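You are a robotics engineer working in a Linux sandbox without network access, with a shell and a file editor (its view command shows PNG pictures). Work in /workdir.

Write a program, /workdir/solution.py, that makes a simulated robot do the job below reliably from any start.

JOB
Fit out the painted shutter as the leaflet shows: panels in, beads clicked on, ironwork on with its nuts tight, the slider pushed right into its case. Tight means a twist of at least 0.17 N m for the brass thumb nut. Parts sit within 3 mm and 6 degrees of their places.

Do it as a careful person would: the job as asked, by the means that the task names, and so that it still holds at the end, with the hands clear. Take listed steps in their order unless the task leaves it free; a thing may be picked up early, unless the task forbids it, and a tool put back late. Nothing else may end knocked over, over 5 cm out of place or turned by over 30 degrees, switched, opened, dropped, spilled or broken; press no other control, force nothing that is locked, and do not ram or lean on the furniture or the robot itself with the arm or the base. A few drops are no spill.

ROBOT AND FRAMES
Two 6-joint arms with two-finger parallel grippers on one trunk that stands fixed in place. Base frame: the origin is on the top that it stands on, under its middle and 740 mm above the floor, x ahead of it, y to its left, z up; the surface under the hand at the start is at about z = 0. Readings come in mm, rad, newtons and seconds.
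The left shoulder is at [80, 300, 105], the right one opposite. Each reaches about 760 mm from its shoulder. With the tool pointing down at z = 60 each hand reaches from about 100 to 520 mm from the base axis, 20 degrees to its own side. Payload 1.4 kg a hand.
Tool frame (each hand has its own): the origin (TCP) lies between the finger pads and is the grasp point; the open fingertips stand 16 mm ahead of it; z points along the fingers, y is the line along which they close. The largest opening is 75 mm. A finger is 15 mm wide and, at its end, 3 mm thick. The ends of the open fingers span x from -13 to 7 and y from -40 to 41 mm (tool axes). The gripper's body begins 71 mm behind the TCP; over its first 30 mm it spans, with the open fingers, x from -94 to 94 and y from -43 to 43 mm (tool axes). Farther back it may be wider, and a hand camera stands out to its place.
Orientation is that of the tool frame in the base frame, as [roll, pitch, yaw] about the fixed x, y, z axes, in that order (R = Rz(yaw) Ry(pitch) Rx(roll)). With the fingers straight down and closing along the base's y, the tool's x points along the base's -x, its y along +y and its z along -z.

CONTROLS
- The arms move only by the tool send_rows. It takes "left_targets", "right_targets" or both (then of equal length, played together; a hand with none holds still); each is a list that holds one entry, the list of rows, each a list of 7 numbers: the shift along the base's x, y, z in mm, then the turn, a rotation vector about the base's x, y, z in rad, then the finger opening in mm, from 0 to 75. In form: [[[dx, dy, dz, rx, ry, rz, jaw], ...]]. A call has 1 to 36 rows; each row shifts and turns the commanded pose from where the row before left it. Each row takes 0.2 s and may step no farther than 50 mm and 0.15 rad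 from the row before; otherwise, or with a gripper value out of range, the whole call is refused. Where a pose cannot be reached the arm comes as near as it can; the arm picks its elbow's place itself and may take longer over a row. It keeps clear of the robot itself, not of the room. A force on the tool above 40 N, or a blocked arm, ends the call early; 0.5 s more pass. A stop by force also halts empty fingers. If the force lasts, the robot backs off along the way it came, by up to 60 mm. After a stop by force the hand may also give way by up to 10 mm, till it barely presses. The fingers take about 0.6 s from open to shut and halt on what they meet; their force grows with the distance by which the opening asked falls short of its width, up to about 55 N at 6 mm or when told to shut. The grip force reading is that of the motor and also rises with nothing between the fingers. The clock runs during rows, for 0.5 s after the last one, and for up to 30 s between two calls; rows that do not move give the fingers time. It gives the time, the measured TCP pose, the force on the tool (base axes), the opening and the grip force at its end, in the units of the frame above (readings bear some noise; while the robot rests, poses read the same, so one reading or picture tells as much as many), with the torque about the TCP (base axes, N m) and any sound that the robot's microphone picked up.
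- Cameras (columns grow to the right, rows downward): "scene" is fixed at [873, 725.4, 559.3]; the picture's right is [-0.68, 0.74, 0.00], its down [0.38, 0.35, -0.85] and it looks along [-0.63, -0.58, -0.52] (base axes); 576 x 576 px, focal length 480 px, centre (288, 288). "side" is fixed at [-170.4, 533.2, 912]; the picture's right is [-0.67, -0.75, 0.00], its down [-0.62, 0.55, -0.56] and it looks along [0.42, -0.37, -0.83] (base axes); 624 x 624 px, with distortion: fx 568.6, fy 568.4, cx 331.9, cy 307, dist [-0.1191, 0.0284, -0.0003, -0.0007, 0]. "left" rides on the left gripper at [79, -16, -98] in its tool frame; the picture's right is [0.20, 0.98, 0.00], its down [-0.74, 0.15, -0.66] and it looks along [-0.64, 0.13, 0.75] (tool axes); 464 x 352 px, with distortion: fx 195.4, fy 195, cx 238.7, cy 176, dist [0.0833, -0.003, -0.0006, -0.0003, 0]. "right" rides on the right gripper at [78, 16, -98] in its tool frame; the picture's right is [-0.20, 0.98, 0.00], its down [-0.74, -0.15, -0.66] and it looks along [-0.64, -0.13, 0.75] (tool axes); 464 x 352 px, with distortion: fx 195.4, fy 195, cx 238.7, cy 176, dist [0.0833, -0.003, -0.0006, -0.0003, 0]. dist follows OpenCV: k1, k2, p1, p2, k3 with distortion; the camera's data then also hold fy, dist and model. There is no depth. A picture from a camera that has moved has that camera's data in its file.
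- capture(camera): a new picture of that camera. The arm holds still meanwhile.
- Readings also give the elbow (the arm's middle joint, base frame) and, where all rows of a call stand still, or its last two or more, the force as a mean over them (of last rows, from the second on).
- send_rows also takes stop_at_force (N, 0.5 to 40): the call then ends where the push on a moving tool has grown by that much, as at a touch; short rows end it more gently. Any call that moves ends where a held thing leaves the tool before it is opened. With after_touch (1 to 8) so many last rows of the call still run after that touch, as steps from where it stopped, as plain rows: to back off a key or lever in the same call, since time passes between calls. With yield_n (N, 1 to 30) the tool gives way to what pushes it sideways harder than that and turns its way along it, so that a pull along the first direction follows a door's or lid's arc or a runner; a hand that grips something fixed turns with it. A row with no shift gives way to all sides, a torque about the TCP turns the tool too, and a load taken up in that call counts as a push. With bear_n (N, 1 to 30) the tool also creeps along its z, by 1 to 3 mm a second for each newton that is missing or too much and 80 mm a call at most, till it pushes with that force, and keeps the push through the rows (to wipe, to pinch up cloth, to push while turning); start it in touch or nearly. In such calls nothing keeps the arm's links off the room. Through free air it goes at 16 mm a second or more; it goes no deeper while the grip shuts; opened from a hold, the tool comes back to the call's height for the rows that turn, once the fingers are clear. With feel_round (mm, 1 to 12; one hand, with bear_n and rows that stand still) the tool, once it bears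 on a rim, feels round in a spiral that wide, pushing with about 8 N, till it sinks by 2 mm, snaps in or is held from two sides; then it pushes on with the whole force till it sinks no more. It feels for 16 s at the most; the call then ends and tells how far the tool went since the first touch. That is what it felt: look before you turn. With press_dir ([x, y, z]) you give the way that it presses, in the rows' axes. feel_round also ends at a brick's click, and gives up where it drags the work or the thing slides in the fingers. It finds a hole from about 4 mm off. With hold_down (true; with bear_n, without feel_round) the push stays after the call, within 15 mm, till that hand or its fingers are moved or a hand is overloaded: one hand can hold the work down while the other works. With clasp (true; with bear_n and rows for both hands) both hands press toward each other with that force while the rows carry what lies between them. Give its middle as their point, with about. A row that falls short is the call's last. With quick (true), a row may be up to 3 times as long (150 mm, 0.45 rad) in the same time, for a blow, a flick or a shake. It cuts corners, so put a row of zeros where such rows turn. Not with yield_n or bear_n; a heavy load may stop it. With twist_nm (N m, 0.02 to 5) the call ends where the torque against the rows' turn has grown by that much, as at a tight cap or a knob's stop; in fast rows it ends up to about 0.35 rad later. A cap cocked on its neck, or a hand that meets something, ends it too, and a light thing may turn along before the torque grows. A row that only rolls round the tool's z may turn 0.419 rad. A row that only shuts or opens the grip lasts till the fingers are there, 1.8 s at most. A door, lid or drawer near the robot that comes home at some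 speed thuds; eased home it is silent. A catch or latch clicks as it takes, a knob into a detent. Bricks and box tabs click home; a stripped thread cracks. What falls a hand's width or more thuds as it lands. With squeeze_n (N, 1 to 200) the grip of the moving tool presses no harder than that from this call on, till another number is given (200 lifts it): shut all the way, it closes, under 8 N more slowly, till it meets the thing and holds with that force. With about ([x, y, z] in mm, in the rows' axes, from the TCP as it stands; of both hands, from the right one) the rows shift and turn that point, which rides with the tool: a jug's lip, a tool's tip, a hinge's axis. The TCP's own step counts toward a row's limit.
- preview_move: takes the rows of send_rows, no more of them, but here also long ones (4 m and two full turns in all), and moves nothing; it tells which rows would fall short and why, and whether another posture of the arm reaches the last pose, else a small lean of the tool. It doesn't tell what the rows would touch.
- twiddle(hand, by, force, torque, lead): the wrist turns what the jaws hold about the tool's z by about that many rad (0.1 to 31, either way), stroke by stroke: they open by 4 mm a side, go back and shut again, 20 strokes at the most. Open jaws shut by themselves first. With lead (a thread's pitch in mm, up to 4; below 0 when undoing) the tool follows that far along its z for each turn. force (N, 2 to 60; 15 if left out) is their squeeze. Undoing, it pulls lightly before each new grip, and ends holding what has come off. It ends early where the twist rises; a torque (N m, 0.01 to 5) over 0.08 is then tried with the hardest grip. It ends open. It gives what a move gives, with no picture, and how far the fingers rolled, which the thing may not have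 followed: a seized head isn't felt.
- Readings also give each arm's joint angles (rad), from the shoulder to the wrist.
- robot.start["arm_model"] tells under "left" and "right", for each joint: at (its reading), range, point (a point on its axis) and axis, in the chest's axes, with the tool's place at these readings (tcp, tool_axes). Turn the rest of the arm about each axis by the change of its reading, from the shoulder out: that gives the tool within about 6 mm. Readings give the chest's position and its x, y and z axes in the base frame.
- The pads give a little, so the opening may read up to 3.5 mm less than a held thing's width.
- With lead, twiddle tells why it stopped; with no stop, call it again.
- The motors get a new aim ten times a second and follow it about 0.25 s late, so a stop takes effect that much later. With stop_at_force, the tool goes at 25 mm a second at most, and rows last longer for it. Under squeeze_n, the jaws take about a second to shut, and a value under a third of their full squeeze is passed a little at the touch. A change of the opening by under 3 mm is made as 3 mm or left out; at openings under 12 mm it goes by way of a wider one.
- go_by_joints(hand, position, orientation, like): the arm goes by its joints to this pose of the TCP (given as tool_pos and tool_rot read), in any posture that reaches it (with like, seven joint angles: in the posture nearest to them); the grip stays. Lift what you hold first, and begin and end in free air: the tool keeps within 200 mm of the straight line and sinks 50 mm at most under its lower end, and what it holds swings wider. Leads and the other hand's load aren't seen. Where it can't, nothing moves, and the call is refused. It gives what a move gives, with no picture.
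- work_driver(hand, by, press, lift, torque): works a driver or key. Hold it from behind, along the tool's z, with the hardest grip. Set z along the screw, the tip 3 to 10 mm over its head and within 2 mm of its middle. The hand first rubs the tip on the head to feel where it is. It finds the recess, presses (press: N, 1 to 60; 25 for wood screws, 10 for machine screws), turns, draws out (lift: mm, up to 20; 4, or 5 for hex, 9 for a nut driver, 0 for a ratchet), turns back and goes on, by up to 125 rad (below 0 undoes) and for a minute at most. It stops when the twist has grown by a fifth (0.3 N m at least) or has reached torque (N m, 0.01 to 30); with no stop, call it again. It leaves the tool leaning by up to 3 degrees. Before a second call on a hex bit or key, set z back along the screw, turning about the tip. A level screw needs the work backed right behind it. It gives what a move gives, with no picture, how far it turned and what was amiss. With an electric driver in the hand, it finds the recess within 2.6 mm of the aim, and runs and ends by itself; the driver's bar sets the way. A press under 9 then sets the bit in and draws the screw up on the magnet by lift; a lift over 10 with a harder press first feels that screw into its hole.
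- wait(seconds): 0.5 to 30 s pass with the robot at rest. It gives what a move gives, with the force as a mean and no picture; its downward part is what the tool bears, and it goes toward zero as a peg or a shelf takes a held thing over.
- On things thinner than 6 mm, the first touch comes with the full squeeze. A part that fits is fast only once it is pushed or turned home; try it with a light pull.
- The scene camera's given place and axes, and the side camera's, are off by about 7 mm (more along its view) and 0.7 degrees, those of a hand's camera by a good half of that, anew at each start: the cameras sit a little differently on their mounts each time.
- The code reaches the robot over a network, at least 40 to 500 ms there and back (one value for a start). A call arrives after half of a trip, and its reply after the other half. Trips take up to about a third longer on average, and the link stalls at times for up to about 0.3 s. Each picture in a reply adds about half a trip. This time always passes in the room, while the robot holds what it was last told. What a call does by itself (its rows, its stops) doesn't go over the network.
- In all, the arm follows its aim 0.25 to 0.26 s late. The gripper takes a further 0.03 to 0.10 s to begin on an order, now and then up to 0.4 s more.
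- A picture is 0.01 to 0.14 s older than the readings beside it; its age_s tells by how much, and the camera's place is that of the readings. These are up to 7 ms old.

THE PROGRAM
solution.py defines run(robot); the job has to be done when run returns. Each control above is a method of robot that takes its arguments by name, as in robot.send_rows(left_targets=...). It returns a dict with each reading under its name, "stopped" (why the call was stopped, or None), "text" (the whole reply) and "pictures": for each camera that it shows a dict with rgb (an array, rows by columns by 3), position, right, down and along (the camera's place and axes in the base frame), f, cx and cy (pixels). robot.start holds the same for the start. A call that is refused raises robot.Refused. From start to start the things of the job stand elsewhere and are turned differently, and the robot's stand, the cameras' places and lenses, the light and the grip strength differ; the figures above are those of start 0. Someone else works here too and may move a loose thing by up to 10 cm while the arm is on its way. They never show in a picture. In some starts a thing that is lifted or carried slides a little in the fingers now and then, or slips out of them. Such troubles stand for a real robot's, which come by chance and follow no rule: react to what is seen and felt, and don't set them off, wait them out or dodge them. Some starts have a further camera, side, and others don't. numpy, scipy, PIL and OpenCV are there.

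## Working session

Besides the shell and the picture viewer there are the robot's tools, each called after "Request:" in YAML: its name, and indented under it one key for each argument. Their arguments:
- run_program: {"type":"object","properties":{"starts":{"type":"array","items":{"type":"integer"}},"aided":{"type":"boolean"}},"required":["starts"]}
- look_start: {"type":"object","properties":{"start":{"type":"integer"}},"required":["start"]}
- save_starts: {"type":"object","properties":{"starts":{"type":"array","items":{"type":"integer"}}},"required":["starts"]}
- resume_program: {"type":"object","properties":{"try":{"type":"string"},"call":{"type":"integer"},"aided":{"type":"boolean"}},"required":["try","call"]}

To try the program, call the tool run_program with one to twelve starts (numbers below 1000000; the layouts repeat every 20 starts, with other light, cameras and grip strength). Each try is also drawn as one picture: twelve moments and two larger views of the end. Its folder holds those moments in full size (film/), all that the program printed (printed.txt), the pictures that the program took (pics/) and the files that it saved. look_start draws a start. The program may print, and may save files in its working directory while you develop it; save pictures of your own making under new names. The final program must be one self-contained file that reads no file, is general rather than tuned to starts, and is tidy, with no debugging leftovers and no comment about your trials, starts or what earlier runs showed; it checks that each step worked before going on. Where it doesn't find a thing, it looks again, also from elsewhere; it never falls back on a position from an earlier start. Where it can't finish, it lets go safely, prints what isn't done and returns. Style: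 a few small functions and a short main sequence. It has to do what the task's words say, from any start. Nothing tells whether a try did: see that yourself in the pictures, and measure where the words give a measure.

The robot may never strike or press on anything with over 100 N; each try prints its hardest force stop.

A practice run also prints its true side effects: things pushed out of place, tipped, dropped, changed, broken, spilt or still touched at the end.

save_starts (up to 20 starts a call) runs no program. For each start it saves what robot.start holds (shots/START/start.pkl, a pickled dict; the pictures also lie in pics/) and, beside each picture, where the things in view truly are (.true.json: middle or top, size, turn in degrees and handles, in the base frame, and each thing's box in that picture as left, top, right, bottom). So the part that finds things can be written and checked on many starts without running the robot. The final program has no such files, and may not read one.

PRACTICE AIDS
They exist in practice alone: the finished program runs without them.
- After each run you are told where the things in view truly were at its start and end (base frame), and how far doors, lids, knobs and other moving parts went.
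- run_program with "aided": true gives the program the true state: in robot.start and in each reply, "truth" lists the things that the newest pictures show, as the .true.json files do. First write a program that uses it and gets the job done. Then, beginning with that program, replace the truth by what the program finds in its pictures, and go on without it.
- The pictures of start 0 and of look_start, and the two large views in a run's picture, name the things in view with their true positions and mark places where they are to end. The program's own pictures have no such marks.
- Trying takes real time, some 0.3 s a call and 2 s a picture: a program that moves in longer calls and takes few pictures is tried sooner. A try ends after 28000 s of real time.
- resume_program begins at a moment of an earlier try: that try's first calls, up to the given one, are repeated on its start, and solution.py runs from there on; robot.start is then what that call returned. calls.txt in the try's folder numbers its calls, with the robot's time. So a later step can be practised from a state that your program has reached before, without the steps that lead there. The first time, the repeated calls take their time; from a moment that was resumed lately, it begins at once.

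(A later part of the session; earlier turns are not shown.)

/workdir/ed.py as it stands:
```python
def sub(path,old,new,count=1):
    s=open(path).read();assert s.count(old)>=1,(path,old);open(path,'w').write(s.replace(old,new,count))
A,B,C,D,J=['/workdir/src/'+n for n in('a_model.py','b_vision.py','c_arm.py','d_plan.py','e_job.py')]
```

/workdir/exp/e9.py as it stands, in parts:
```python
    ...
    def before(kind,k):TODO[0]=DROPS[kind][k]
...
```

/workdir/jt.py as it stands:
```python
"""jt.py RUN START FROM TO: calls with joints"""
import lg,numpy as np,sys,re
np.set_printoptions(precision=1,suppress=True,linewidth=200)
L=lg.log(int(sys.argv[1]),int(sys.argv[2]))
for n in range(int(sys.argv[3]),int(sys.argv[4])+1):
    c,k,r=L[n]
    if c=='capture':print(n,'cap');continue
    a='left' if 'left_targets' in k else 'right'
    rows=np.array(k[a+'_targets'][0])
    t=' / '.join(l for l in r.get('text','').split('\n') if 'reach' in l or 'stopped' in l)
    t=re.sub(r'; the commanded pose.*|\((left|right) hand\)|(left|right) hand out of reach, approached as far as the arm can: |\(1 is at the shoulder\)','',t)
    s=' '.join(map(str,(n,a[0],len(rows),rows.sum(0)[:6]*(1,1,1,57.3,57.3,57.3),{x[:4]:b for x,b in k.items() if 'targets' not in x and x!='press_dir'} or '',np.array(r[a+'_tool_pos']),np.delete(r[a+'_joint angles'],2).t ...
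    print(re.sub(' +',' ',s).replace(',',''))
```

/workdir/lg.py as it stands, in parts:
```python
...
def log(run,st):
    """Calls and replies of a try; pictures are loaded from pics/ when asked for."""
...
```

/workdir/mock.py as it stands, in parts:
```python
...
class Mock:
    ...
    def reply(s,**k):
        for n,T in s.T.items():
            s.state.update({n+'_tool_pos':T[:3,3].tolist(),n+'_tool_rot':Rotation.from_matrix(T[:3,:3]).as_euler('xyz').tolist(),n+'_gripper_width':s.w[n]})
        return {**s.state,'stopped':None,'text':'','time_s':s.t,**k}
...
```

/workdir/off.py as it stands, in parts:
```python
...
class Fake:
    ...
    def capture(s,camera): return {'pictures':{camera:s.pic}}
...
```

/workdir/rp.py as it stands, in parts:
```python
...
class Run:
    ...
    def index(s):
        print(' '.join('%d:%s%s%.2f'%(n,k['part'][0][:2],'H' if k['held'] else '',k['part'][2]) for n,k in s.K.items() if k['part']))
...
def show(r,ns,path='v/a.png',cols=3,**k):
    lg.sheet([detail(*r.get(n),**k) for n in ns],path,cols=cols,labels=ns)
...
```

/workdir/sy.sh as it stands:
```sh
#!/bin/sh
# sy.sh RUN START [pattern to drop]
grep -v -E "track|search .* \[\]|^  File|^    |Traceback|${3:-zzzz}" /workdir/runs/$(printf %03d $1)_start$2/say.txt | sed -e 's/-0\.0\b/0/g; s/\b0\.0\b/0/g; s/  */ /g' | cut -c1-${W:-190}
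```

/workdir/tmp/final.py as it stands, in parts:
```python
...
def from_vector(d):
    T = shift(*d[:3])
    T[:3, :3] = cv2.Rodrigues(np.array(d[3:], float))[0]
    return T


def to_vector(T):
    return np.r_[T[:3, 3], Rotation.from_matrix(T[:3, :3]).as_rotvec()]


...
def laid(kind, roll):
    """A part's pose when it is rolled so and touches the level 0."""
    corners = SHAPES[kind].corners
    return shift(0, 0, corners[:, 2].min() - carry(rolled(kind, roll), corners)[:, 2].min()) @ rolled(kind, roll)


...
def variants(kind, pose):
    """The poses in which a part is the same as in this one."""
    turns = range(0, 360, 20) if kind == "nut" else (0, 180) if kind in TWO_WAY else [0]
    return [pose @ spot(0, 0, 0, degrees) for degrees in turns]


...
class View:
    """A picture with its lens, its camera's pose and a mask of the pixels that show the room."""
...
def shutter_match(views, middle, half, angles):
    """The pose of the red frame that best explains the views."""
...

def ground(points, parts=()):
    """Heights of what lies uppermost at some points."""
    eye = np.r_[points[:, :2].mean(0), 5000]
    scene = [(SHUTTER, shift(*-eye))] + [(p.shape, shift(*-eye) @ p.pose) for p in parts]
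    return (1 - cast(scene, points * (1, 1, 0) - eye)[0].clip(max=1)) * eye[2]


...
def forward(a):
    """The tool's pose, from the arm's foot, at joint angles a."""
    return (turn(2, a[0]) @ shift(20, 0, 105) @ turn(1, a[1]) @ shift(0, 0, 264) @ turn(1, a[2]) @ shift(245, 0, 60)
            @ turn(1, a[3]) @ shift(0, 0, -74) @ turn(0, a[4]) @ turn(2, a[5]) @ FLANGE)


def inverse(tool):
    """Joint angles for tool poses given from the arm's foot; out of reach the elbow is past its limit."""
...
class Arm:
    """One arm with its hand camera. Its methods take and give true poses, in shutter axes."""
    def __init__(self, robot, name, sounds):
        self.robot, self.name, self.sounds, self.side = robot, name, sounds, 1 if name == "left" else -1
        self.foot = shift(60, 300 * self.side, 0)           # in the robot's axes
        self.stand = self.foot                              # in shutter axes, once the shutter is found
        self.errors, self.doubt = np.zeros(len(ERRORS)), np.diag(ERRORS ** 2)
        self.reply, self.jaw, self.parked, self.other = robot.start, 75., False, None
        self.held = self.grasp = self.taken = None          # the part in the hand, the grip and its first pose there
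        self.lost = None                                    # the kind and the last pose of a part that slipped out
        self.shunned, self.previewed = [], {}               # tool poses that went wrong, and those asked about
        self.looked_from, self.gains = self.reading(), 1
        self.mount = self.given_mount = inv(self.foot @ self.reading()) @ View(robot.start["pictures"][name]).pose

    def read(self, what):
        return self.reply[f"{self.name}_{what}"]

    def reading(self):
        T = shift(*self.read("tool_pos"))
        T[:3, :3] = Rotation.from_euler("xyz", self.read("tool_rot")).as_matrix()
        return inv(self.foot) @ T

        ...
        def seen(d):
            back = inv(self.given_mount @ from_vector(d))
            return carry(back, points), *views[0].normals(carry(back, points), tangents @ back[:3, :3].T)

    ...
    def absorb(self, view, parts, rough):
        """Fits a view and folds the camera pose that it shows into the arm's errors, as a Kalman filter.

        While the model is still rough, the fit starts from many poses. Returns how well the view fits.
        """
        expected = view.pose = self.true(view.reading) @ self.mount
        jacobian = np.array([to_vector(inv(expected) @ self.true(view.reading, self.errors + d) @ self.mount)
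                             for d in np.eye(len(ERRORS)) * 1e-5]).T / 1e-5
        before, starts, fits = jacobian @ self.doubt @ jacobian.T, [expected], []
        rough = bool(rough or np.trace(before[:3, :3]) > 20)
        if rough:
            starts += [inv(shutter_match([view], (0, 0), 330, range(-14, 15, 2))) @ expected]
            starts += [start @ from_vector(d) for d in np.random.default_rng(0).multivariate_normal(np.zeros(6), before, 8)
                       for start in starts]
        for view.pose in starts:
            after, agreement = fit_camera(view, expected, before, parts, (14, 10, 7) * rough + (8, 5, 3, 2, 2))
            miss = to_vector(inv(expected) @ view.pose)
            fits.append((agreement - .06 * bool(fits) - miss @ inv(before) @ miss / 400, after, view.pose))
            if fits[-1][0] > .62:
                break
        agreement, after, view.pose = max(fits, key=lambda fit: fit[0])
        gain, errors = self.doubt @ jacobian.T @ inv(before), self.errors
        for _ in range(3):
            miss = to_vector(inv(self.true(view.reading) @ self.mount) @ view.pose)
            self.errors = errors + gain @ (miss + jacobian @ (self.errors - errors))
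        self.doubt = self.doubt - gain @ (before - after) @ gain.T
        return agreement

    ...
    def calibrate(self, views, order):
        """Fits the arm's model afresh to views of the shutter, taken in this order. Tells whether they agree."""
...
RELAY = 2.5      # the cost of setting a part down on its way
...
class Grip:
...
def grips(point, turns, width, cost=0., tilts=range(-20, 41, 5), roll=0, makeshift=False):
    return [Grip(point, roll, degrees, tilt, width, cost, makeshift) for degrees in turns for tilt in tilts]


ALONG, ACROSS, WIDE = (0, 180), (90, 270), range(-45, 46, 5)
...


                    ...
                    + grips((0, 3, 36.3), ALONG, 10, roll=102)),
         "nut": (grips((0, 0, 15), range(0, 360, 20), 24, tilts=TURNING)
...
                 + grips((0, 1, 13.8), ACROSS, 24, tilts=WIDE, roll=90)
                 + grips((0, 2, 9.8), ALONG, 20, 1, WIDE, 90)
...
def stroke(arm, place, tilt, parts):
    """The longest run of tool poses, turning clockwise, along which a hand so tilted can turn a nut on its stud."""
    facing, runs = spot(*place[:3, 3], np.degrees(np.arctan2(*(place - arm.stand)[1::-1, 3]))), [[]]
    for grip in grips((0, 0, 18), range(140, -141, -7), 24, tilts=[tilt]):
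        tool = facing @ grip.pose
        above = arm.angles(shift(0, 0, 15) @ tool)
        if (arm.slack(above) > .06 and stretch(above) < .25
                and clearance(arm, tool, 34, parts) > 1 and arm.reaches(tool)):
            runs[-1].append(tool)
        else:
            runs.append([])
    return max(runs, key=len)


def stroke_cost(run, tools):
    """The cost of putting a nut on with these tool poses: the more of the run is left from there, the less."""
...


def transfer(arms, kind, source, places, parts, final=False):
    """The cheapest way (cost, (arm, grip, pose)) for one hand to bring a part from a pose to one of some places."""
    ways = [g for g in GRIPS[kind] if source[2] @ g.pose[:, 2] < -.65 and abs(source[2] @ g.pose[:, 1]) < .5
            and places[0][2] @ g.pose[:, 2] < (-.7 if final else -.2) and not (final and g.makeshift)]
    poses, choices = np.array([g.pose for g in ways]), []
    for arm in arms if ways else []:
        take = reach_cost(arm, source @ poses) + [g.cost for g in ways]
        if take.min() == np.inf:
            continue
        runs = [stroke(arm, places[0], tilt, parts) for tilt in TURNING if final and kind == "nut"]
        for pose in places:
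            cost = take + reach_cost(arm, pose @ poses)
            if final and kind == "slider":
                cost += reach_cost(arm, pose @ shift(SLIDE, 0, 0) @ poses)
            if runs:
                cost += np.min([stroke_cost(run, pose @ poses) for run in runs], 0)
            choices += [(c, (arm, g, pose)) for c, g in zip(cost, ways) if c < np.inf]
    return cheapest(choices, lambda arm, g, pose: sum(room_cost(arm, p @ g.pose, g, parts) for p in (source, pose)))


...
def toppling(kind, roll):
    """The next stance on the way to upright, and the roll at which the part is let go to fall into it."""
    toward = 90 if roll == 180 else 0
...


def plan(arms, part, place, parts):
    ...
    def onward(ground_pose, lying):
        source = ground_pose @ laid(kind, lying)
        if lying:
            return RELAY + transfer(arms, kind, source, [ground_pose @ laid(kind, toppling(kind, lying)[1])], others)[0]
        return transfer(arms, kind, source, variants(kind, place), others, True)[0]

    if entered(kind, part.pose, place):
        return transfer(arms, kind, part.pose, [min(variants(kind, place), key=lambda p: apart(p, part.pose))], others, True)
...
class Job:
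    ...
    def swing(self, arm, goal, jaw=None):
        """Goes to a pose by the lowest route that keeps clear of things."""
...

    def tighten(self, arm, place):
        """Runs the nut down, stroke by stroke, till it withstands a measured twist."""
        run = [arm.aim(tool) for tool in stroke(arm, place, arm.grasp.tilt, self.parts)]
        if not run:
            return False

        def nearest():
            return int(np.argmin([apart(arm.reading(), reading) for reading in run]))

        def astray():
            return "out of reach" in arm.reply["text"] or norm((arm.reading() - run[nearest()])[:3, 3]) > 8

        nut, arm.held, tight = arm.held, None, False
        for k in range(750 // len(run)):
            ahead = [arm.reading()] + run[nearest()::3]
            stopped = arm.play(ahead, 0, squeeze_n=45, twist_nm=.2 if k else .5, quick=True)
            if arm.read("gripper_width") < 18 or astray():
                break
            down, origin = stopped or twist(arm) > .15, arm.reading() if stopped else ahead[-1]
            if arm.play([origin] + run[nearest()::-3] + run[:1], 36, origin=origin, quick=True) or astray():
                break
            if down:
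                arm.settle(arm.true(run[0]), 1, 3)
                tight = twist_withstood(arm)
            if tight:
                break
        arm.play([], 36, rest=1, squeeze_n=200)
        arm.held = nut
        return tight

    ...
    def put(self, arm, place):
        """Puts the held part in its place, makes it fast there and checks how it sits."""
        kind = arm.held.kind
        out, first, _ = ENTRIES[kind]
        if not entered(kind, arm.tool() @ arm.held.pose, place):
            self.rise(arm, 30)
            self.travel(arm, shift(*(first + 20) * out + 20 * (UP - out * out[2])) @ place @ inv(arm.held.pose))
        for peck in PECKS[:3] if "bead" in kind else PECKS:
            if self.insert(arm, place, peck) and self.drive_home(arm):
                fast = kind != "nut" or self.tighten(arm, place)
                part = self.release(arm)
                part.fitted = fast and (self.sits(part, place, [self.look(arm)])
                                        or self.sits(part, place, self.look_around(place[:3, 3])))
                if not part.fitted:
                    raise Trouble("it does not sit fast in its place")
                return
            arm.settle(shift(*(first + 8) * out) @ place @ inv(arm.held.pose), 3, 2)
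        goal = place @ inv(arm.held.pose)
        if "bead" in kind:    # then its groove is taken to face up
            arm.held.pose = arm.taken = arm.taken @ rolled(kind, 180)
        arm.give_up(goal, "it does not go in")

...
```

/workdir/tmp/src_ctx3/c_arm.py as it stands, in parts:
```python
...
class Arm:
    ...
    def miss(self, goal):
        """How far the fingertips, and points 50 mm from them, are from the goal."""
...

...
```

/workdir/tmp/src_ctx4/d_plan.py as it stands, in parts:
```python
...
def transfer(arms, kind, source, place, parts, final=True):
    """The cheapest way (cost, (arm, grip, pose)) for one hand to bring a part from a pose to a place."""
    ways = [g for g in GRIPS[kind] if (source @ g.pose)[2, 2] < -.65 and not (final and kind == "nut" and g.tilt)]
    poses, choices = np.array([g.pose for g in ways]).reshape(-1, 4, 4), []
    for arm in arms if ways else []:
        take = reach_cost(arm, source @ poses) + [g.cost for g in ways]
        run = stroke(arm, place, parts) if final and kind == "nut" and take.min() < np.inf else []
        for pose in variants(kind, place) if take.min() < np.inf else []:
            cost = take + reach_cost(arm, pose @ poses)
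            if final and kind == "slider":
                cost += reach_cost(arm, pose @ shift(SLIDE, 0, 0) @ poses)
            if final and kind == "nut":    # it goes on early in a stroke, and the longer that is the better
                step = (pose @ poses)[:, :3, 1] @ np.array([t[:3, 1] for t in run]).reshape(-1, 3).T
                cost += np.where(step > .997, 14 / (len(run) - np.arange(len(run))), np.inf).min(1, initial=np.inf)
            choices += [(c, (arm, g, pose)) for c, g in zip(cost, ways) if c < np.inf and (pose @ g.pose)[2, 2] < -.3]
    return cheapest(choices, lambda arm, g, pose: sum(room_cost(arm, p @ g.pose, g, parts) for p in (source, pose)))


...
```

Request:
run_program:
  starts: [55,51,17]
  aided: true

```text
start 55: the program ran to its end; ended at 151 s after 276 calls; force stops 0; side effects: none; picture: runs/015_start55/film.png
truly, at the start (base frame, mm): orange shutter panel middle [176.0, 522.0, 20.0], turned 70.0 degrees; orange shutter panel middle [311.0, 497.0, 20.0], turned -90.0 degrees; black shutter hinge middle [432.0, 510.0, 17.0], turned -90.0 degrees; black shutter hinge middle [452.0, 404.0, 17.0], turned -169.0 degrees; black bow handle middle [462.0, 220.0, 31.0], turned -90.0 degrees; black tower bolt case middle [462.0, 11.0, 18.0], turned -90.0 degrees; tower bolt slider middle [462.0, -202.0, 26.0], turned -90.0 degrees; long teal bead strip middle [252.0, -190.0, 16.0], turned -90.0 degrees; long teal bead strip middle [300.0, -190.0, 16.0], turned -90.0 degrees; long teal bead strip middle [348.0, -190.0, 16.0], turned -90.0 degrees; long teal bead strip middle [396.0, -190.0, 16.0], turned -90.0 degrees; short teal bead strip middle [189.0, 405.0, 16.0], turned -90.0 degrees; short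 teal bead strip middle [189.0, 358.0, 16.0], turned -90.0 degrees; short teal bead strip middle [224.0, 646.0, 7.0], turned 46.0 degrees; short teal bead strip middle [311.0, 358.0, 16.0], turned -90.0 degrees; brass thumb nut middle [174.0, -252.0, 19.0], turned -166.0 degrees
truly, at the end (base frame, mm): orange shutter panel middle [176.0, 522.0, 20.0], turned 70.0 degrees; orange shutter panel middle [311.0, 497.0, 20.0], turned -90.0 degrees; black shutter hinge middle [432.0, 510.0, 17.0], turned -90.0 degrees; black shutter hinge middle [452.0, 404.0, 17.0], turned -169.0 degrees; black bow handle middle [462.0, 220.0, 31.0], turned -90.0 degrees; black tower bolt case middle [462.0, 11.0, 18.0], turned -90.0 degrees; tower bolt slider middle [462.0, -202.0, 26.0], turned -90.0 degrees; long teal bead strip middle [252.0, -190.0, 16.0], turned -90.0 degrees; long teal bead strip middle [300.0, -190.0, 16.0], turned -90.0 degrees; long teal bead strip middle [348.0, -190.0, 16.0], turned -90.0 degrees; long teal bead strip middle [396.0, -190.0, 16.0], turned -90.0 degrees; short teal bead strip middle [189.0, 405.0, 16.0], turned -90.0 degrees; short teal bead strip middle [189.0, 358.0, 16.0], turned -90.0 degrees; short teal bead strip middle [224.0, 646.0, 7.0], turned 46.0 degrees; short teal bead strip middle [311.0, 358.0, 16.0], turned -90.0 degrees; brass thumb nut middle [174.0, -252.0, 19.0], turned -166.0 degrees

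start 51: the program ran to its end; ended at 121 s after 516 calls; force stops 0; side effects: none; picture: runs/015_start51/film.png
truly, at the start (base frame, mm): orange shutter panel middle [169.0, 566.0, 20.0], turned 136.0 degrees; orange shutter panel middle [311.0, 547.0, 20.0], turned -90.0 degrees; black shutter hinge middle [456.0, 567.0, 17.0], turned 59.0 degrees; black shutter hinge middle [424.0, 452.0, 17.0], turned -2.0 degrees; black bow handle middle [462.0, 270.0, 31.0], turned -90.0 degrees; black tower bolt case middle [462.0, 61.0, 18.0], turned -90.0 degrees; tower bolt slider middle [436.0, -173.0, 26.0], turned -91.0 degrees; long teal bead strip middle [252.0, -140.0, 16.0], turned -90.0 degrees; long teal bead strip middle [300.0, -140.0, 16.0], turned -90.0 degrees; long teal bead strip middle [348.0, -140.0, 16.0], turned -90.0 degrees; long teal bead strip middle [396.0, -140.0, 16.0], turned -90.0 degrees; short teal bead strip middle [163.0, 448.0, 16.0], turned -91.0 degrees; short teal bead strip middle [189.0, 408.0, 16.0], turned -90.0 degrees; short teal bead strip middle [311.0, 455.0, 16.0], turned -90.0 degrees; short teal bead strip middle [311.0, 408.0, 16.0], turned -90.0 degrees; brass thumb nut middle [181.0, -235.0, 19.0], turned 159.0 degrees
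truly, at the end (base frame, mm): orange shutter panel middle [169.0, 566.0, 20.0], turned 136.0 degrees; orange shutter panel middle [311.0, 547.0, 20.0], turned -90.0 degrees; black shutter hinge middle [456.0, 567.0, 17.0], turned 59.0 degrees; black shutter hinge middle [424.0, 452.0, 17.0], turned -2.0 degrees; black bow handle middle [462.0, 270.0, 31.0], turned -90.0 degrees; black tower bolt case middle [462.0, 61.0, 18.0], turned -90.0 degrees; tower bolt slider middle [436.0, -173.0, 26.0], turned -91.0 degrees; long teal bead strip middle [252.0, -140.0, 16.0], turned -90.0 degrees; long teal bead strip middle [300.0, -140.0, 16.0], turned -90.0 degrees; long teal bead strip middle [348.0, -140.0, 16.0], turned -90.0 degrees; long teal bead strip middle [396.0, -140.0, 16.0], turned -90.0 degrees; short teal bead strip middle [163.0, 448.0, 16.0], turned -91.0 degrees; short teal bead strip middle [189.0, 408.0, 16.0], turned -90.0 degrees; short teal bead strip middle [311.0, 455.0, 16.0], turned -90.0 degrees; short teal bead strip middle [311.0, 408.0, 16.0], turned -90.0 degrees; brass thumb nut middle [181.0, -235.0, 19.0], turned 159.0 degrees

start 17: the program ran to its end; ended at 56 s after 44 calls; force stops 0; side effects: none; picture: runs/015_start17/film.png
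truly, at the start (base frame, mm): orange shutter panel middle [221.0, 202.0, 20.0], turned -170.0 degrees; orange shutter panel middle [370.0, 241.0, 17.0], turned -113.0 degrees; black shutter hinge middle [511.0, 201.0, 17.0], turned 68.0 degrees; black shutter hinge middle [481.0, 85.0, 17.0], turned 68.0 degrees; black bow handle middle [512.0, -130.0, 31.0], turned -90.0 degrees; black tower bolt case middle [512.0, -339.0, 18.0], turned -90.0 degrees; tower bolt slider middle [512.0, -552.0, 26.0], turned -90.0 degrees; long teal bead strip middle [302.0, -540.0, 16.0], turned -90.0 degrees; long teal bead strip middle [350.0, -540.0, 16.0], turned -90.0 degrees; long teal bead strip middle [398.0, -540.0, 16.0], turned -90.0 degrees; long teal bead strip middle [446.0, -540.0, 16.0], turned -90.0 degrees; short teal bead strip middle [140.0, -69.0, 12.0], turned -81.0 degrees; short teal bead strip middle [207.0, 7.0, 16.0], turned -100.0 degrees; short teal bead strip middle [361.0, 55.0, 16.0], turned -90.0 degrees; short teal bead strip middle [361.0, 8.0, 16.0], turned -90.0 degrees; brass thumb nut middle [238.0, -663.0, 19.0], turned -151.0 degrees
truly, at the end (base frame, mm): orange shutter panel middle [221.0, 202.0, 20.0], turned -170.0 degrees; orange shutter panel middle [370.0, 241.0, 17.0], turned -113.0 degrees; black shutter hinge middle [511.0, 201.0, 17.0], turned 68.0 degrees; black shutter hinge middle [481.0, 85.0, 17.0], turned 68.0 degrees; black bow handle middle [512.0, -130.0, 31.0], turned -90.0 degrees; black tower bolt case middle [512.0, -339.0, 18.0], turned -90.0 degrees; tower bolt slider middle [512.0, -552.0, 26.0], turned -90.0 degrees; long teal bead strip middle [302.0, -540.0, 16.0], turned -90.0 degrees; long teal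 bead strip middle [350.0, -540.0, 16.0], turned -90.0 degrees; long teal bead strip middle [398.0, -540.0, 16.0], turned -90.0 degrees; long teal bead strip middle [446.0, -540.0, 16.0], turned -90.0 degrees; short teal bead strip middle [140.0, -69.0, 12.0], turned -81.0 degrees; short teal bead strip middle [207.0, 7.0, 16.0], turned -100.0 degrees; short teal bead strip middle [361.0, 55.0, 16.0], turned -90.0 degrees; short teal bead strip middle [361.0, 8.0, 16.0], turned -90.0 degrees; brass thumb nut middle [238.0, -663.0, 19.0], turned -151.0 degrees
CRASH
```

```bash
cd /workdir && for s in 55 51 17; do tail -n +3 runs/015_start$s/say.txt; done
```

```text
left r 123 [-93. 175.]
-30 ppppp###########jjjjjjjjccccccc###ppppppp
-20 pppppp###################cccccc###ppppppp
-10 pppppp#########ccccccccccc########ppppppp
  0 jpppp#########ccccccpppppcc####pp#pppppjj
 10 jjjpp###ppp###ccccppppppppc##pppp##ppjjjj
 20 jjjjj###ppppp#ccccpppppppp##ppppp##jjjjjj
 30 jjjjjjjjpppppppccppppppppppppppp#jjjjjjjj
calls 34 previews 242 cpu 50 waited 41 wall 137 sim 91.0 MB 161
left r 119 [-93. 175.]
-30 ppppp########################cccccppppppp
-20 pppppp#######################cccccppppppp
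-10 jppppp#########ccccccccccc########ppppppp
  0 jjjppp########ccccccccppppp#######ppppppj
 10 jjjjj#########ccccccpppppppp####pp###pjjj
 20 jjjjjjj####pp#cccccpppppppp###pppp##jjjjj
 30 jjjjjjjjj##pppppccppppppppppppppp#jjjjjjj
left r 158 [-93.  15.]
-30 ppccccccc#######jjjjjjjjj##############pp
-20 pp#cccccc##############################pp
-10 jp#####################################pj
  0 jjj###################################jjj
 10 jjjj#############cccccpc#############jjjj
 20 jjjjjj##########ccccppppp##########jjjjjj
 30 jjjjjjjj########cccppppppp########jjjjjjj
calls 35 previews 481 cpu 50 waited 39 wall 139 sim 85.4 MB 161
0.41 0.24 0.36 0.34 0.41 0.44 0.39 [ 13.9  -4.6 -36.1] [ 0.4 -2.6  0.9 -4.7  5.   2.2 -1.9 -0.1] [146.3 143.1 134.7]
Traceback (most recent call last):
  File "solution.py", line 1768, in run
    try: main(R)
         ~~~~^^^
  File "solution.py", line 1776, in main
    job=Job(R);job.survey()
               ~~~~~~~~~~^^
  File "solution.py", line 1431, in survey
    raise Trouble(f"the {arm.name} camera cannot make out the shutter")
<run_path>.Trouble: the left camera cannot make out the shutter

calls 44 previews 0 cpu 30 waited 30 wall 68 sim 56.0 MB 136
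```

```bash
cd /workdir && head -3 runs/015_start17/say.txt; head -2 runs/010_start17/say.txt; head -1 runs/013_start37/say.txt;head -1 runs/014_start45/say.txt; cat rp.py; ls runs/015_start17/pics | head -30 | tr '\n' ' '
```

```text
0.50 0.65 0.71 0.77 0.62 0.44 0.54 [13.4 -2.1  1.5] [ 0.2 -1.1 -0.4  0.9  1.4  3.8 -0.5  0.1] [137.9 125.4 119.4]
0.30 0.24 0.31 0.36 0.27 0.26 0.36 [ 26.5  11.  -32. ] [-3.2 -2.6 -2.1 -1.4  5.4  0.3 -1.4  1.3] [154.8 155.4 149. ]
0.41 0.24 0.36 0.34 0.41 0.44 0.39 [ 13.9  -4.6 -36.1] [ 0.4 -2.6  0.9 -4.7  5.   2.2 -1.9 -0.1] [146.3 143.1 134.7]
0.52 0.61 0.71 0.74 0.65 0.44 0.51 [15.3 -2.3 -3.3] [ 0.  -1.5 -0.3  0.9  1.7  3.5 -0.9 -0.3] [140.9 130.9 121.6]
0.80 0.78 0.79 0.79 0.75 0.58 0.65 [-21.   -9.8  -0.9] [ 0.2 -0.7 -0.2  0.5 -0.4 -2.2  0.3 -0.2] [100.3  89.   86.3]
0.66 0.76 0.73 0.72 0.66 0.47 0.57 [22.6  2.6 -1.3] [ 0.3 -1.2 -0.2  0.8  1.3  3.9 -0.9 -0.5] [146.9 131.7 123.4]
0.79 0.71 0.78 0.72 0.75 0.83 0.67 [-1.9  0.2 -2. ] [ 0.  -0.9  0.4  0.4 -0.  -0.7 -2.2  2.4] [144.4 140.1 138.7]
from off import *
class Run:
    def __init__(s,run,st=None):
        s.d=lg.rundir(run,st);s.L=lg.log(run,st);s.K={k['n']:k for k in pickle.load(open(s.d+'/looks.pkl','rb'))}
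    def get(s,n):
        k=s.K[n];v=View(s.L[n][2]['pictures'][k['arm']]);v.pose=k['pose'].copy();v.width=k['width'];v.rgb*=k.get('gains',1)
        arm=Arm.__new__(Arm);arm.mount=k['mount'];arm.side=1 if k['arm']=='left' else -1;arm.mask_hand(v)
        parts=[]
        for kind,pose,f in k['parts']:
            parts.append(Part(kind,pose));parts[-1].fitted=f
        p=k['part'] and Part(*k['part'])
        return v,parts,p,(k['mount'] if k['held'] else None)
    def index(s):
        print(' '.join('%d:%s%s%.2f'%(n,k['part'][0][:2],'H' if k['held'] else '',k['part'][2]) for n,k in s.K.items() if k['part']))
def detail(v,parts,p,mount,S=2,w=None,size=(620,470),gam=.65,dots=True):
    back=inv(v.pose);scene=[(SHUTTER,back)]+[(q.shape,back@q.pose) for q in parts];which=[0]+[i+1 for i,q in enumerate(parts) if q.fitted]
    c=v.centre
    if p:
        scene.append((p.shape,(back if mount is None else inv(mount))@p.pose));which.append(len(scene)-1)
        if w:c=v.pixels(scene[-1][1][:3,3])
    S=size[0]/(w or 464);M=np.array([[S,0,size[0]/2-S*c[0]],[0,S,size[1]/2-S*c[1]]])
    im=cv2.warpAffine((255*(v.rgb/255)**gam*(.75+.25*v.free[...,None])).astype(np.uint8),M,size,flags=cv2.INTER_CUBIC)
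    for i in which if dots else []:
        pts,nrm,mv,sides,fl=outline(v,*scene[i],scene,bool(p) and i==len(scene)-1);u=v.pixels(pts);off,mer=find_edges(v,u,nrm,sides,2)
        for q,o,m,n in zip(u,off,mer,nrm):
            a=tuple(np.rint(M@np.r_[q,1]).astype(int));own=p and i==len(scene)-1
            cv2.circle(im,a,1,((0,255,0) if own else (0,160,255)) if m>.35 else (255,255,0) if m>0 else (255,0,255),-1)
            if m>0 and abs(o)>.7:cv2.line(im,a,tuple(np.rint(M@np.r_[q+o*n,1]).astype(int)),(255,255,255))
    return im
def show(r,ns,path='v/a.png',cols=3,**k):
    lg.sheet([detail(*r.get(n),**k) for n in ns],path,cols=cols,labels=ns)
if __name__=='__main__':
    r=Run(int(sys.argv[1]),int(sys.argv[2]))
    if len(sys.argv)>3: show(r,[int(a) for a in sys.argv[3].split(',')],w=int(sys.argv[4]) if len(sys.argv)>4 else None)
    else: r.index()
000_left.json 000_left.png 000_right.json 000_right.png 000_scene.json 000_scene.png 000_side.json 000_side.png 003_left.json 003_left.png 006_left.json 006_left.png 009_left.json 009_left.png 011_left.json 011_left.png 014_left.json 014_left.png 016_left.json 016_left.png 018_left.json 018_left.png 021_left.json 021_left.png 023_left.json 023_left.png 025_left.json 025_left.png 028_left.json 028_left.png 
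```

```bash
cd /workdir && python - <<'E'
from rp import *
r=Run(15,17);print(list(r.K))
ns=list(r.K)
show(r,[ns[0],ns[1],ns[2],ns[7],ns[8],ns[14]])
E
```

```text
[8, 10, 5, 12, 14, 3, 16, 22, 24, 20, 26, 28, 18, 30, 36, 38, 34, 40, 42, 32, 44]
```

View /workdir/v/a.png

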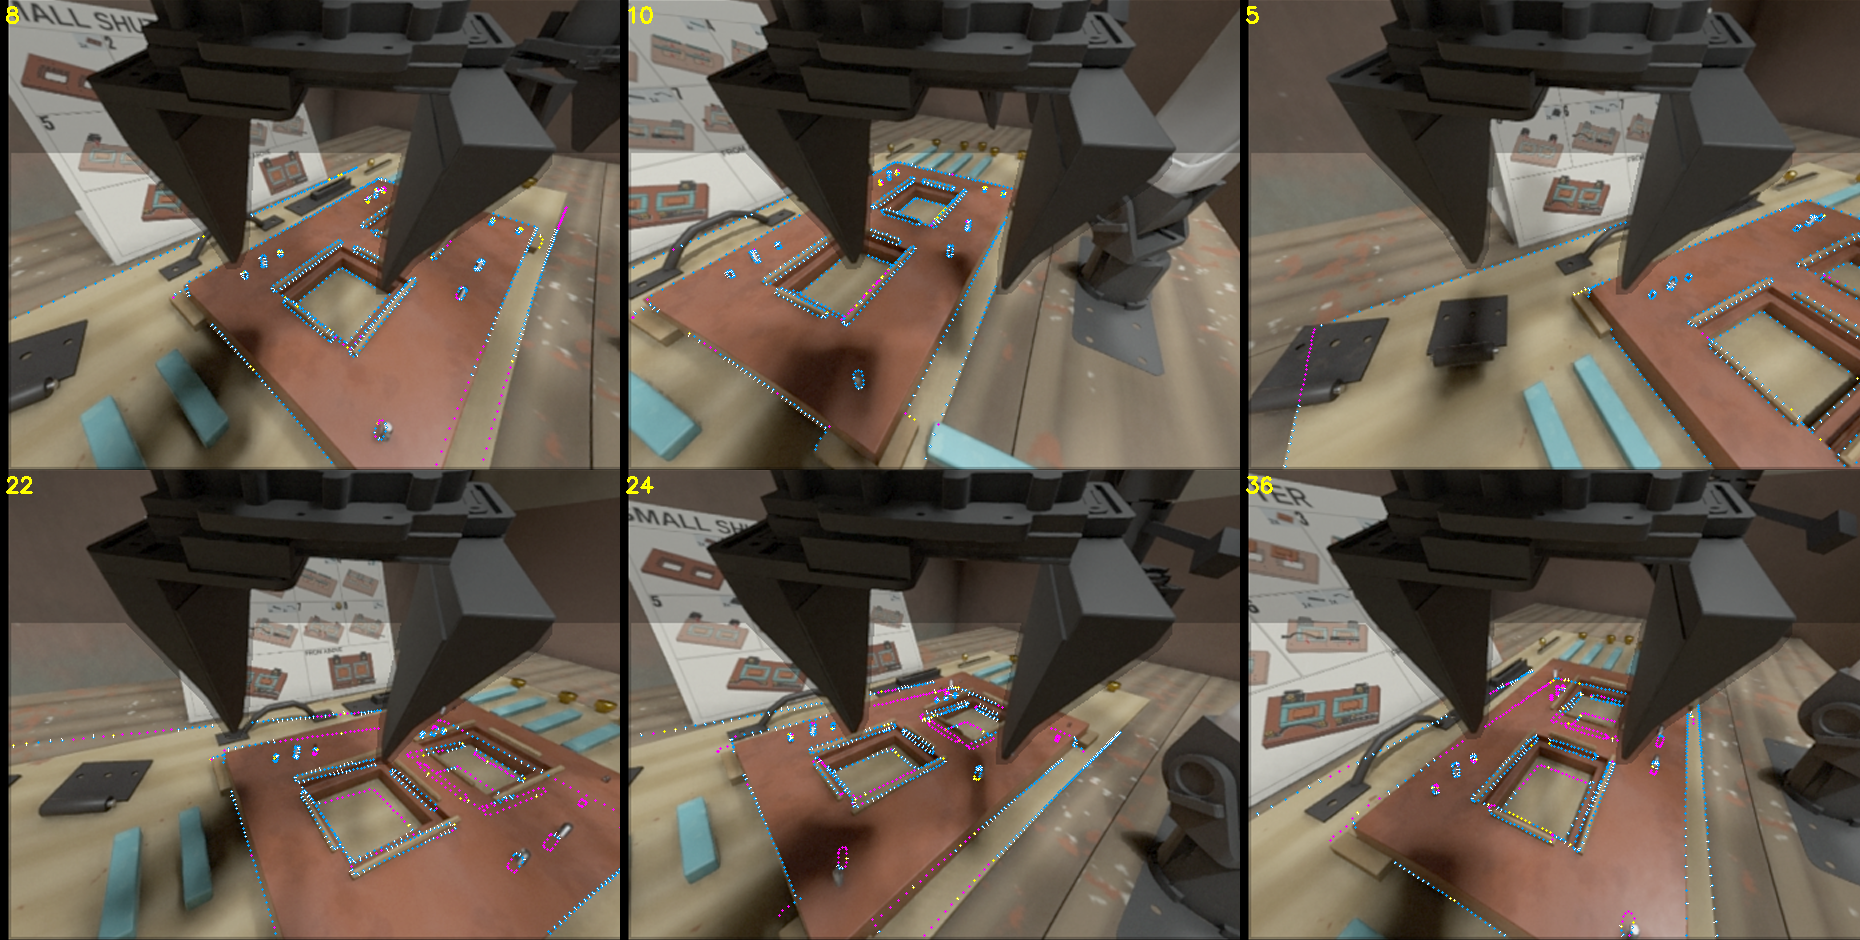

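```bash
cd /workdir && cat > t52.py <<'E'
"""calibration replay"""
from off import *
import off
cv2.setNumThreads(1)
def sets(run,st):
    L=lg.log(run,st);R=Fake(L[0][2]);pictures=R.start['pictures']
    shutter = shutter_match([View(pictures[c]) for c in ("scene", "side") if c in pictures], (350, 0), 600, range(-12, 13, 3))
    caps=[];last=None
    for n,k,r in L:
        if 'left_tool_pos' in r:last=r
        if n=='capture':caps.append((k['camera'],r,last))
    for i in range(0,21 if (run,st)==(15,17) else 14,7):
        arm=Arm(R,caps[i][0],set());arm.stand=inv(shutter)@arm.foot;views=[]
        for c,r,last in caps[i:i+7]:
            R.pic=r['pictures'][c];arm.reply=last;views.append(arm.capture())
        yield arm,views
if __name__=='__main__':
  extra=float(sys.argv[1])
  for a in sys.argv[2:]:
    run,st=map(int,a.split('/'))
    for arm,views in sets(run,st):
        for v in views:
            q=inverse(v.reading);v.reading=forward(q-np.radians([0,0,0,extra,extra/2,0]))@inv(forward(q))@v.reading
        t=time.process_time();print(a,arm.name[0],end=' ');ok=arm.calibrate(views,(2,3,1,4,5,0,6));print('      ',ok,'%.0fs'%(time.process_time()-t)) if not ok else 0
E
python - <<'E'
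from ed import *
s=open(C).read()
a=s.index('        before, starts, fits = jacobian');b=s.index('            after, agreement = fit_camera')
s=s[:a]+'''        before, fits = jacobian @ self.doubt @ jacobian.T, []
        rough = bool(rough or np.trace(before[:3, :3]) > 20)
        for view.pose in camera_guesses(view, before) if rough else [expected]:
'''+s[b:]
open(C,'w').write(s)
sub(B,'''def ground(points''','''def camera_guesses(view, doubt):
    """Poses that a camera may have, the more the greater the doubt, each also shifted to where the shutter is seen."""
    expected, count = view.pose, 6 if np.trace(doubt[3:, 3:]) < .006 else 24
    for d in [np.zeros(6), *np.random.default_rng(0).multivariate_normal(np.zeros(6), doubt, count)]:
        trial = copy.copy(view)
        trial.pose = expected @ from_vector(d)
        yield trial.pose
        yield inv(shutter_match([trial], (0, 0), 330, range(-14, 15, 2))) @ trial.pose


def ground(points''')
E
export OMP_NUM_THREADS=1 OPENBLAS_NUM_THREADS=1; time (python t52.py 0 15/17 14/45 14/43 > tmp/a.txt & python t52.py 3 15/17 14/45 14/43 > tmp/b.txt; wait); cut -c1-120 tmp/a.txt tmp/b.txt
```

```text
15/17 l 0.73 0.77 0.72 0.76 0.62 0.43 0.55 [13.6 -3.3  0.2] [ 0.2 -1.3 -0.1  0.8  1.6  3.7 -0.9 -0.6] [136.9 124.6 119.8
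15/17 l 0.76 0.78 0.78 0.72 0.68 0.42 0.57 [13.8 -3.5  1.9] [ 0.2 -1.3 -0.2  0.7  2.1  3.4 -0.9 -0.4] [139.6 130.2 122.6
15/17 l 0.72 0.80 0.79 0.80 0.71 0.64 0.62 [13.7 -6.  -2.9] [ 0.2 -1.4 -0.1  0.5  1.5  4.1 -0.7 -0.5] [140.5 126.9 116.8
14/45 l 0.79 0.71 0.78 0.72 0.75 0.83 0.67 [-1.9  0.2 -2. ] [ 0.  -0.9  0.4  0.4 -0.  -0.7 -2.2  2.4] [144.4 140.1 138.7
14/45 r 0.82 0.78 0.82 0.79 0.78 0.79 0.66 [-5.  -5.2 -0.6] [ 0.1 -1.  -0.1  0.7  0.1 -1.1  0.7  1.1] [98.4 89.8 90.1]
14/43 l 0.75 0.76 0.82 0.81 0.79 0.72 0.63 [-26.4 -21.5  -1.4] [ 0.  -1.3  5.8  0.6  0.2 -2.3  0.8  0.8] [113.4 117.3 10
14/43 r 0.72 0.74 0.76 0.74 0.74 0.75 0.72 [ 52.9 -21.   -2.9] [ 0.1 -1.2  5.1  0.5  0.7  1.5  3.   1.3] [148.6 127.5 11
15/17 l 0.71 0.77 0.72 0.76 0.64 0.44 0.55 [13.4 -3.6  1.4] [ 0.2 -1.3  0.   0.6  2.2  6.1  0.6 -0.6] [137.  124.4 119.1
15/17 l 0.75 0.78 0.79 0.73 0.68 0.42 0.57 [13.6 -3.7  3.1] [ 0.2 -1.3 -0.1  0.7  2.4  5.9  0.6 -0.5] [139.5 130.2 122.5
15/17 l 0.71 0.81 0.79 0.79 0.71 0.64 0.62 [13.5 -5.9 -2.1] [ 0.2 -1.4 -0.   0.4  1.8  6.7  0.8 -0.5] [140.7 126.9 116.8
14/45 l 0.69 0.73 0.76 0.72 0.76 0.83 0.65 [-2.2 -0.3  0.5] [ 0.  -1.   0.4  0.4  0.6  1.8 -0.6  2.5] [144.2 139.8 138.6
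14/45 r 0.76 0.78 0.82 0.79 0.78 0.79 0.66 [-5.1 -5.1  0.9] [ 0.1 -1.  -0.1  0.6  0.4  1.6  2.2  1.1] [98.4 89.8 90.2]
14/43 l 0.75 0.76 0.83 0.81 0.79 0.72 0.63 [-26.8 -21.5   0.4] [ 0.  -1.3  5.7  0.5  0.7  0.2  2.3  0.9] [113.4 117.4 10
14/43 r 0.70 0.76 0.74 0.74 0.74 0.74 0.72 [ 52.8 -20.9  -2.9] [ 0.1 -1.2  5.   0.5  0.8  4.4  4.5  1.4] [148.7 127.4 11
real	0m17.336s
user	0m34.032s
sys	0m0.215s
```

```bash
cd /workdir && python jt.py 14 55 706 713 | cut -c1-170;  python jt.py 14 55 773 781 | cut -c1-230; python rp.py 14 55 784,786 300
```

```text
706 l 6 [0. 0. 0. 0. 0. 0.] {'bear': 12 'feel': 3} [184.5 287.9 66. ] [0.206 -0.445 2.391 1.4 1.888 1.993] F [-4.1 -2.4 8.3] 22.4 row 6 (row 6: joint 6 at its end ; short
707 l 6 [0. 0. 0. 0. 0. 0.] {'bear': 1} [184.7 287.9 66.7] [0.206 -0.442 2.388 1.401 1.888 1.993] F [-2.6 -0.6 2.3] 22.4 
708 l 2 [-0.2 0. -0.1 -1.5 -2.2 -1.9] {'sque': 45 'twis': 0.5 'quic': True} [184.4 287.6 66.7] [0.194 -0.494 2.41 1.377 1.881 1.934] F [-0.8 -0.5 1.4] 22.2 
709 l 3 [0. 0. 0. 0. 0. 0.] {'quic': True} [190.6 286.9 65.9] [0.188 -0.497 2.412 1.349 1.881 1.932] F [-0.4 0. 0.7] 36.3 
710 l 2 [-6.1 1. 0.7 0.1 1.3 0.3] {'sque': 45 'twis': 0.2 'quic': True} [184.6 286.6 66.3] [0.178 -0.499 2.412 1.372 1.868 1.925] F [-0.5 -2.4 1.1] 22.6 
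711 l 3 [0. 0. 0. 0. 0. 0.] {'quic': True} [186.6 287.1 65.9] [0.178 -0.497 2.412 1.363 1.873 1.932] F [ 0.4 -0.5 -0.1] 35.6 
712 l 2 [-2.1 0.8 0.7 0.4 0.3 -0.3] {'sque': 45 'twis': 0.2 'quic': True} [183.7 286.7 66.3] [0.185 -0.499 2.412 1.375 1.871 1.93] F [-1.2 0.8 2.6] 22.5 
713 l 3 [0. 0. 0. 0. 0. 0.] {'quic': True} [184.1 286.8 66.7] [0.183 -0.499 2.41 1.375 1.871 1.93] F [-0.3 0.3 -1. ] 36.5 
773 l 3 [0. 0. 0. 0. 0. 0.] {'quic': True} [183. 287.6 67.1] [0.187 -0.499 2.41 1.382 1.876 1.937] F [-0.5 0.4 0.6] 36.4 
774 l 2 [ 1.5 0.3 -0.5 0. -0.3 -0.1] {'sque': 45 'twis': 0.2 'quic': True} [184.3 287.6 65.5] [0.187 -0.492 2.412 1.374 1.878 1.936] F [-2.2 -2.4 15.9] 22.4 
775 l 3 [0. 0. 0. 0. 0. 0.] {'quic': True} [183.1 288.1 67. ] [0.187 -0.496 2.409 1.382 1.878 1.934] F [ 0.2 0.3 -0.1] 36.4 row 1 (row 1: the arm can't take that pose from this posture; short by 0.0 mm and 0.052 rad)
776 l 1 [0. 0. 0. 0. 0. 0.] {'sque': 200} [183.1 288.1 67. ] [0.187 -0.496 2.409 1.382 1.878 1.934] F [-0.1 1.1 0. ] 36.4 
777 l 1 [0. 0. 0. 0. 0. 0.] [183.1 288.1 67. ] [0.187 -0.496 2.409 1.382 1.878 1.934] F [ 0.6 -0.7 -0.5] 36.4 
778 l 2 [ 1.1 -6.6 18.8 0. 0. 0. ] [196.8 282.2 80.6] [0.208 -0.433 2.323 1.412 1.876 1.953] F [-0.5 0.2 -0.8] 36.4 
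779 l 2 [-12.6 -0.7 5.2 0. -0. 0.3] [185.7 281. 86.6] [0.237 -0.48 2.323 1.466 1.874 1.986] F [0.7 0.1 0.7] 36.4 
780 l 3 [ 0.6 -0. 29.1 -2.4 -12.5 -0. ] [184.2 280.4 115.2] [0.251 -0.703 2.304 1.497 1.876 2.005] F [ 0. 1.1 -1.3] 36.4 
781 l 1 [0. 0. 0. 0. 0. 0.] [184.2 281. 115.9] [0.25 -0.709 2.306 1.496 1.878 2.005] F [ 0.8 0.2 -0.1] 75.0 
```

```bash
cd /workdir && python - <<'E'
from ed import *
sub(D,'''TURNING = (10, 20, 30)    # tilts that bring the wrist about over a nut, so that the arm hardly swings to turn it
''','''# Tilts for turning a nut, with their costs: the nearer the wrist is to being over it, the less the arm has to swing.
TURNING = {-20: 5, -10: 3, 0: 1.2, 10: 0, 20: 0, 30: 1}
''')
sub(D,'''(grips((0, 0, 15), range(0, 360, 20), 24, tilts=TURNING)
                 + grips((0, 0, 15), range(0, 360, 20), 24, tilts=[0], makeshift=True)
''','''([g for tilt, cost in TURNING.items() for g in grips((0, 0, 15), range(0, 360, 20), 24, cost, [tilt])]
                 + grips((0, 0, 15), range(0, 360, 20), 24, tilts=(-20, 0), makeshift=True)
''')
sub(D,'''    return max(runs, key=len)
''','''    return max((run for run in runs if len(run) > 4), key=len, default=[])
''')
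sub(D,'''        runs = [stroke(arm, places[0], tilt, parts) for tilt in TURNING if final and kind == "nut"]
''','')
sub(D,'''            if runs:
                cost += np.min([stroke_cost(run, pose @ poses) for run in runs], 0)
''','''            if final and kind == "nut":
                cost += np.min([stroke_cost(run, pose @ poses) for run in arm.strokes.values()], 0)
''')
sub(D,'''        source = ground_pose @ laid(kind, lying)
        if lying:
            return RELAY + transfer(arms, kind, source, [ground_pose @ laid(kind, toppling(kind, lying)[1])], others)[0]
        return transfer(arms, kind, source, variants(kind, place), others, True)[0]

''','''        source, (toward, held_at) = ground_pose @ laid(kind, lying), toppling(kind, lying)
        if lying:
            cost = transfer(arms, kind, source, [ground_pose @ laid(kind, held_at)], others)[0]
            return cost + RELAY + onward(ground_pose, toward)
        return min(transfer(arms, kind, source, variants(kind, place), others, True)[0], 2 * RELAY if roll else np.inf)

    for arm in arms if kind == "nut" else []:
        arm.strokes = {tilt: stroke(arm, place, tilt, others) for tilt in TURNING}
''')
sub(C,'''        self.looked_from, self.gains''','''        self.strokes = {}                                   # for each tilt, the tool poses that turn the next nut
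        self.looked_from, self.gains''')
sub(J,'''in stroke(arm, place, arm.grasp.tilt, self.parts)]
        if not run:
            return False
''','''in arm.strokes[arm.grasp.tilt]]
''')
sub(J,'''            return "out of reach" in arm.reply["text"] or norm((arm.reading() - run[nearest()])[:3, 3]) > 8
''','''            miss = to_vector(inv(run[nearest()]) @ arm.reading())
            return norm(miss[:3]) > 8 or norm(miss[3:5]) > .09
''')
sub(J,'run[nearest()::3]\n','run[nearest():-1:3] + run[-1:]\n')
sub(J,'run[nearest()::-3] + run[:1]','run[nearest():0:-3] + run[:1]')
sub(J,'def tighten(self, arm, place):','def tighten(self, arm):')
sub(J,'self.tighten(arm, place)','self.tighten(arm)')
E
python rp.py 14 50 414,416,418,420 260;  W=200 ./sy.sh 14 50 'hover' | grep -A14 "result 414"| cut -c1-150
```

```text
 result 414 0.32 1.00 (-0.2 -0.1 0.1 -0.1 0.1 -1.6)
 result 420 0.24 1.00 (0.1 -0.7 0.3 0.2 -0.1 -1.0)
 TROUBLE 420 it does not sit fast in its place F[-1.4 0.7 -0.1] w74.5 
 locate 0.63 427 hinge 3 0.19 0.12 0.11 0.10 0.13 0.22 0.12 0.14 0.14 0.11 0.15 0.62 0.60 0.62 0.62 0.62 0.62 0.63 0.62 0.62 0.62 0.62 (103.6 124.4 45
hinge 427 left tilt 35 cost 1.7 (103.6 124.4 45.0 -15.8 16.6 -90.2) -> (103.1 125.0 36.7 0 0 -90.0)
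 confirm 429 0.88 (0.4 0.7 0.4 0 0 -0.1) 0.00
 confirm 431 0.82 (0.8 -1.0 0.6 0.2 -0.1 0.1) 0.00
 at grip (-0.3 -0.1 0 -0.1 -0.2 -0.1) width 49.5 (-0.6 0.6 0 -0.1 -0.2 0)
 SLID (-0.6 -0.2 -0.8 0.5 0.3 1.6) 0.38 0.64
 in? 448 (-1.1 0 0.8 0.3 0.3 0.4) F[-4.3 -1.6 9.4] w49.1 
 result 454 0.76 1.00 (0.5 -0.1 1.2 -0.1 0.2 -0.2)
case 455 right tilt -20 cost 0.4 (185.0 -104.0 8.9 0 0 -90.1) -> (-93.0 -114.0 36.7 0 0 -90.0)
 confirm 457 0.82 (0.8 0.2 0.1 0 0.2 -0.2) 0.00
 confirm 459 0.75 (0.4 -0.1 0.1 0 0.2 0) 0.00
 at grip (0.1 0.8 -0.5 -0.2 -0.1 -0.1) width 17.6 (-0.3 -0.4 -0.2 0.4 0 -0.1)
```

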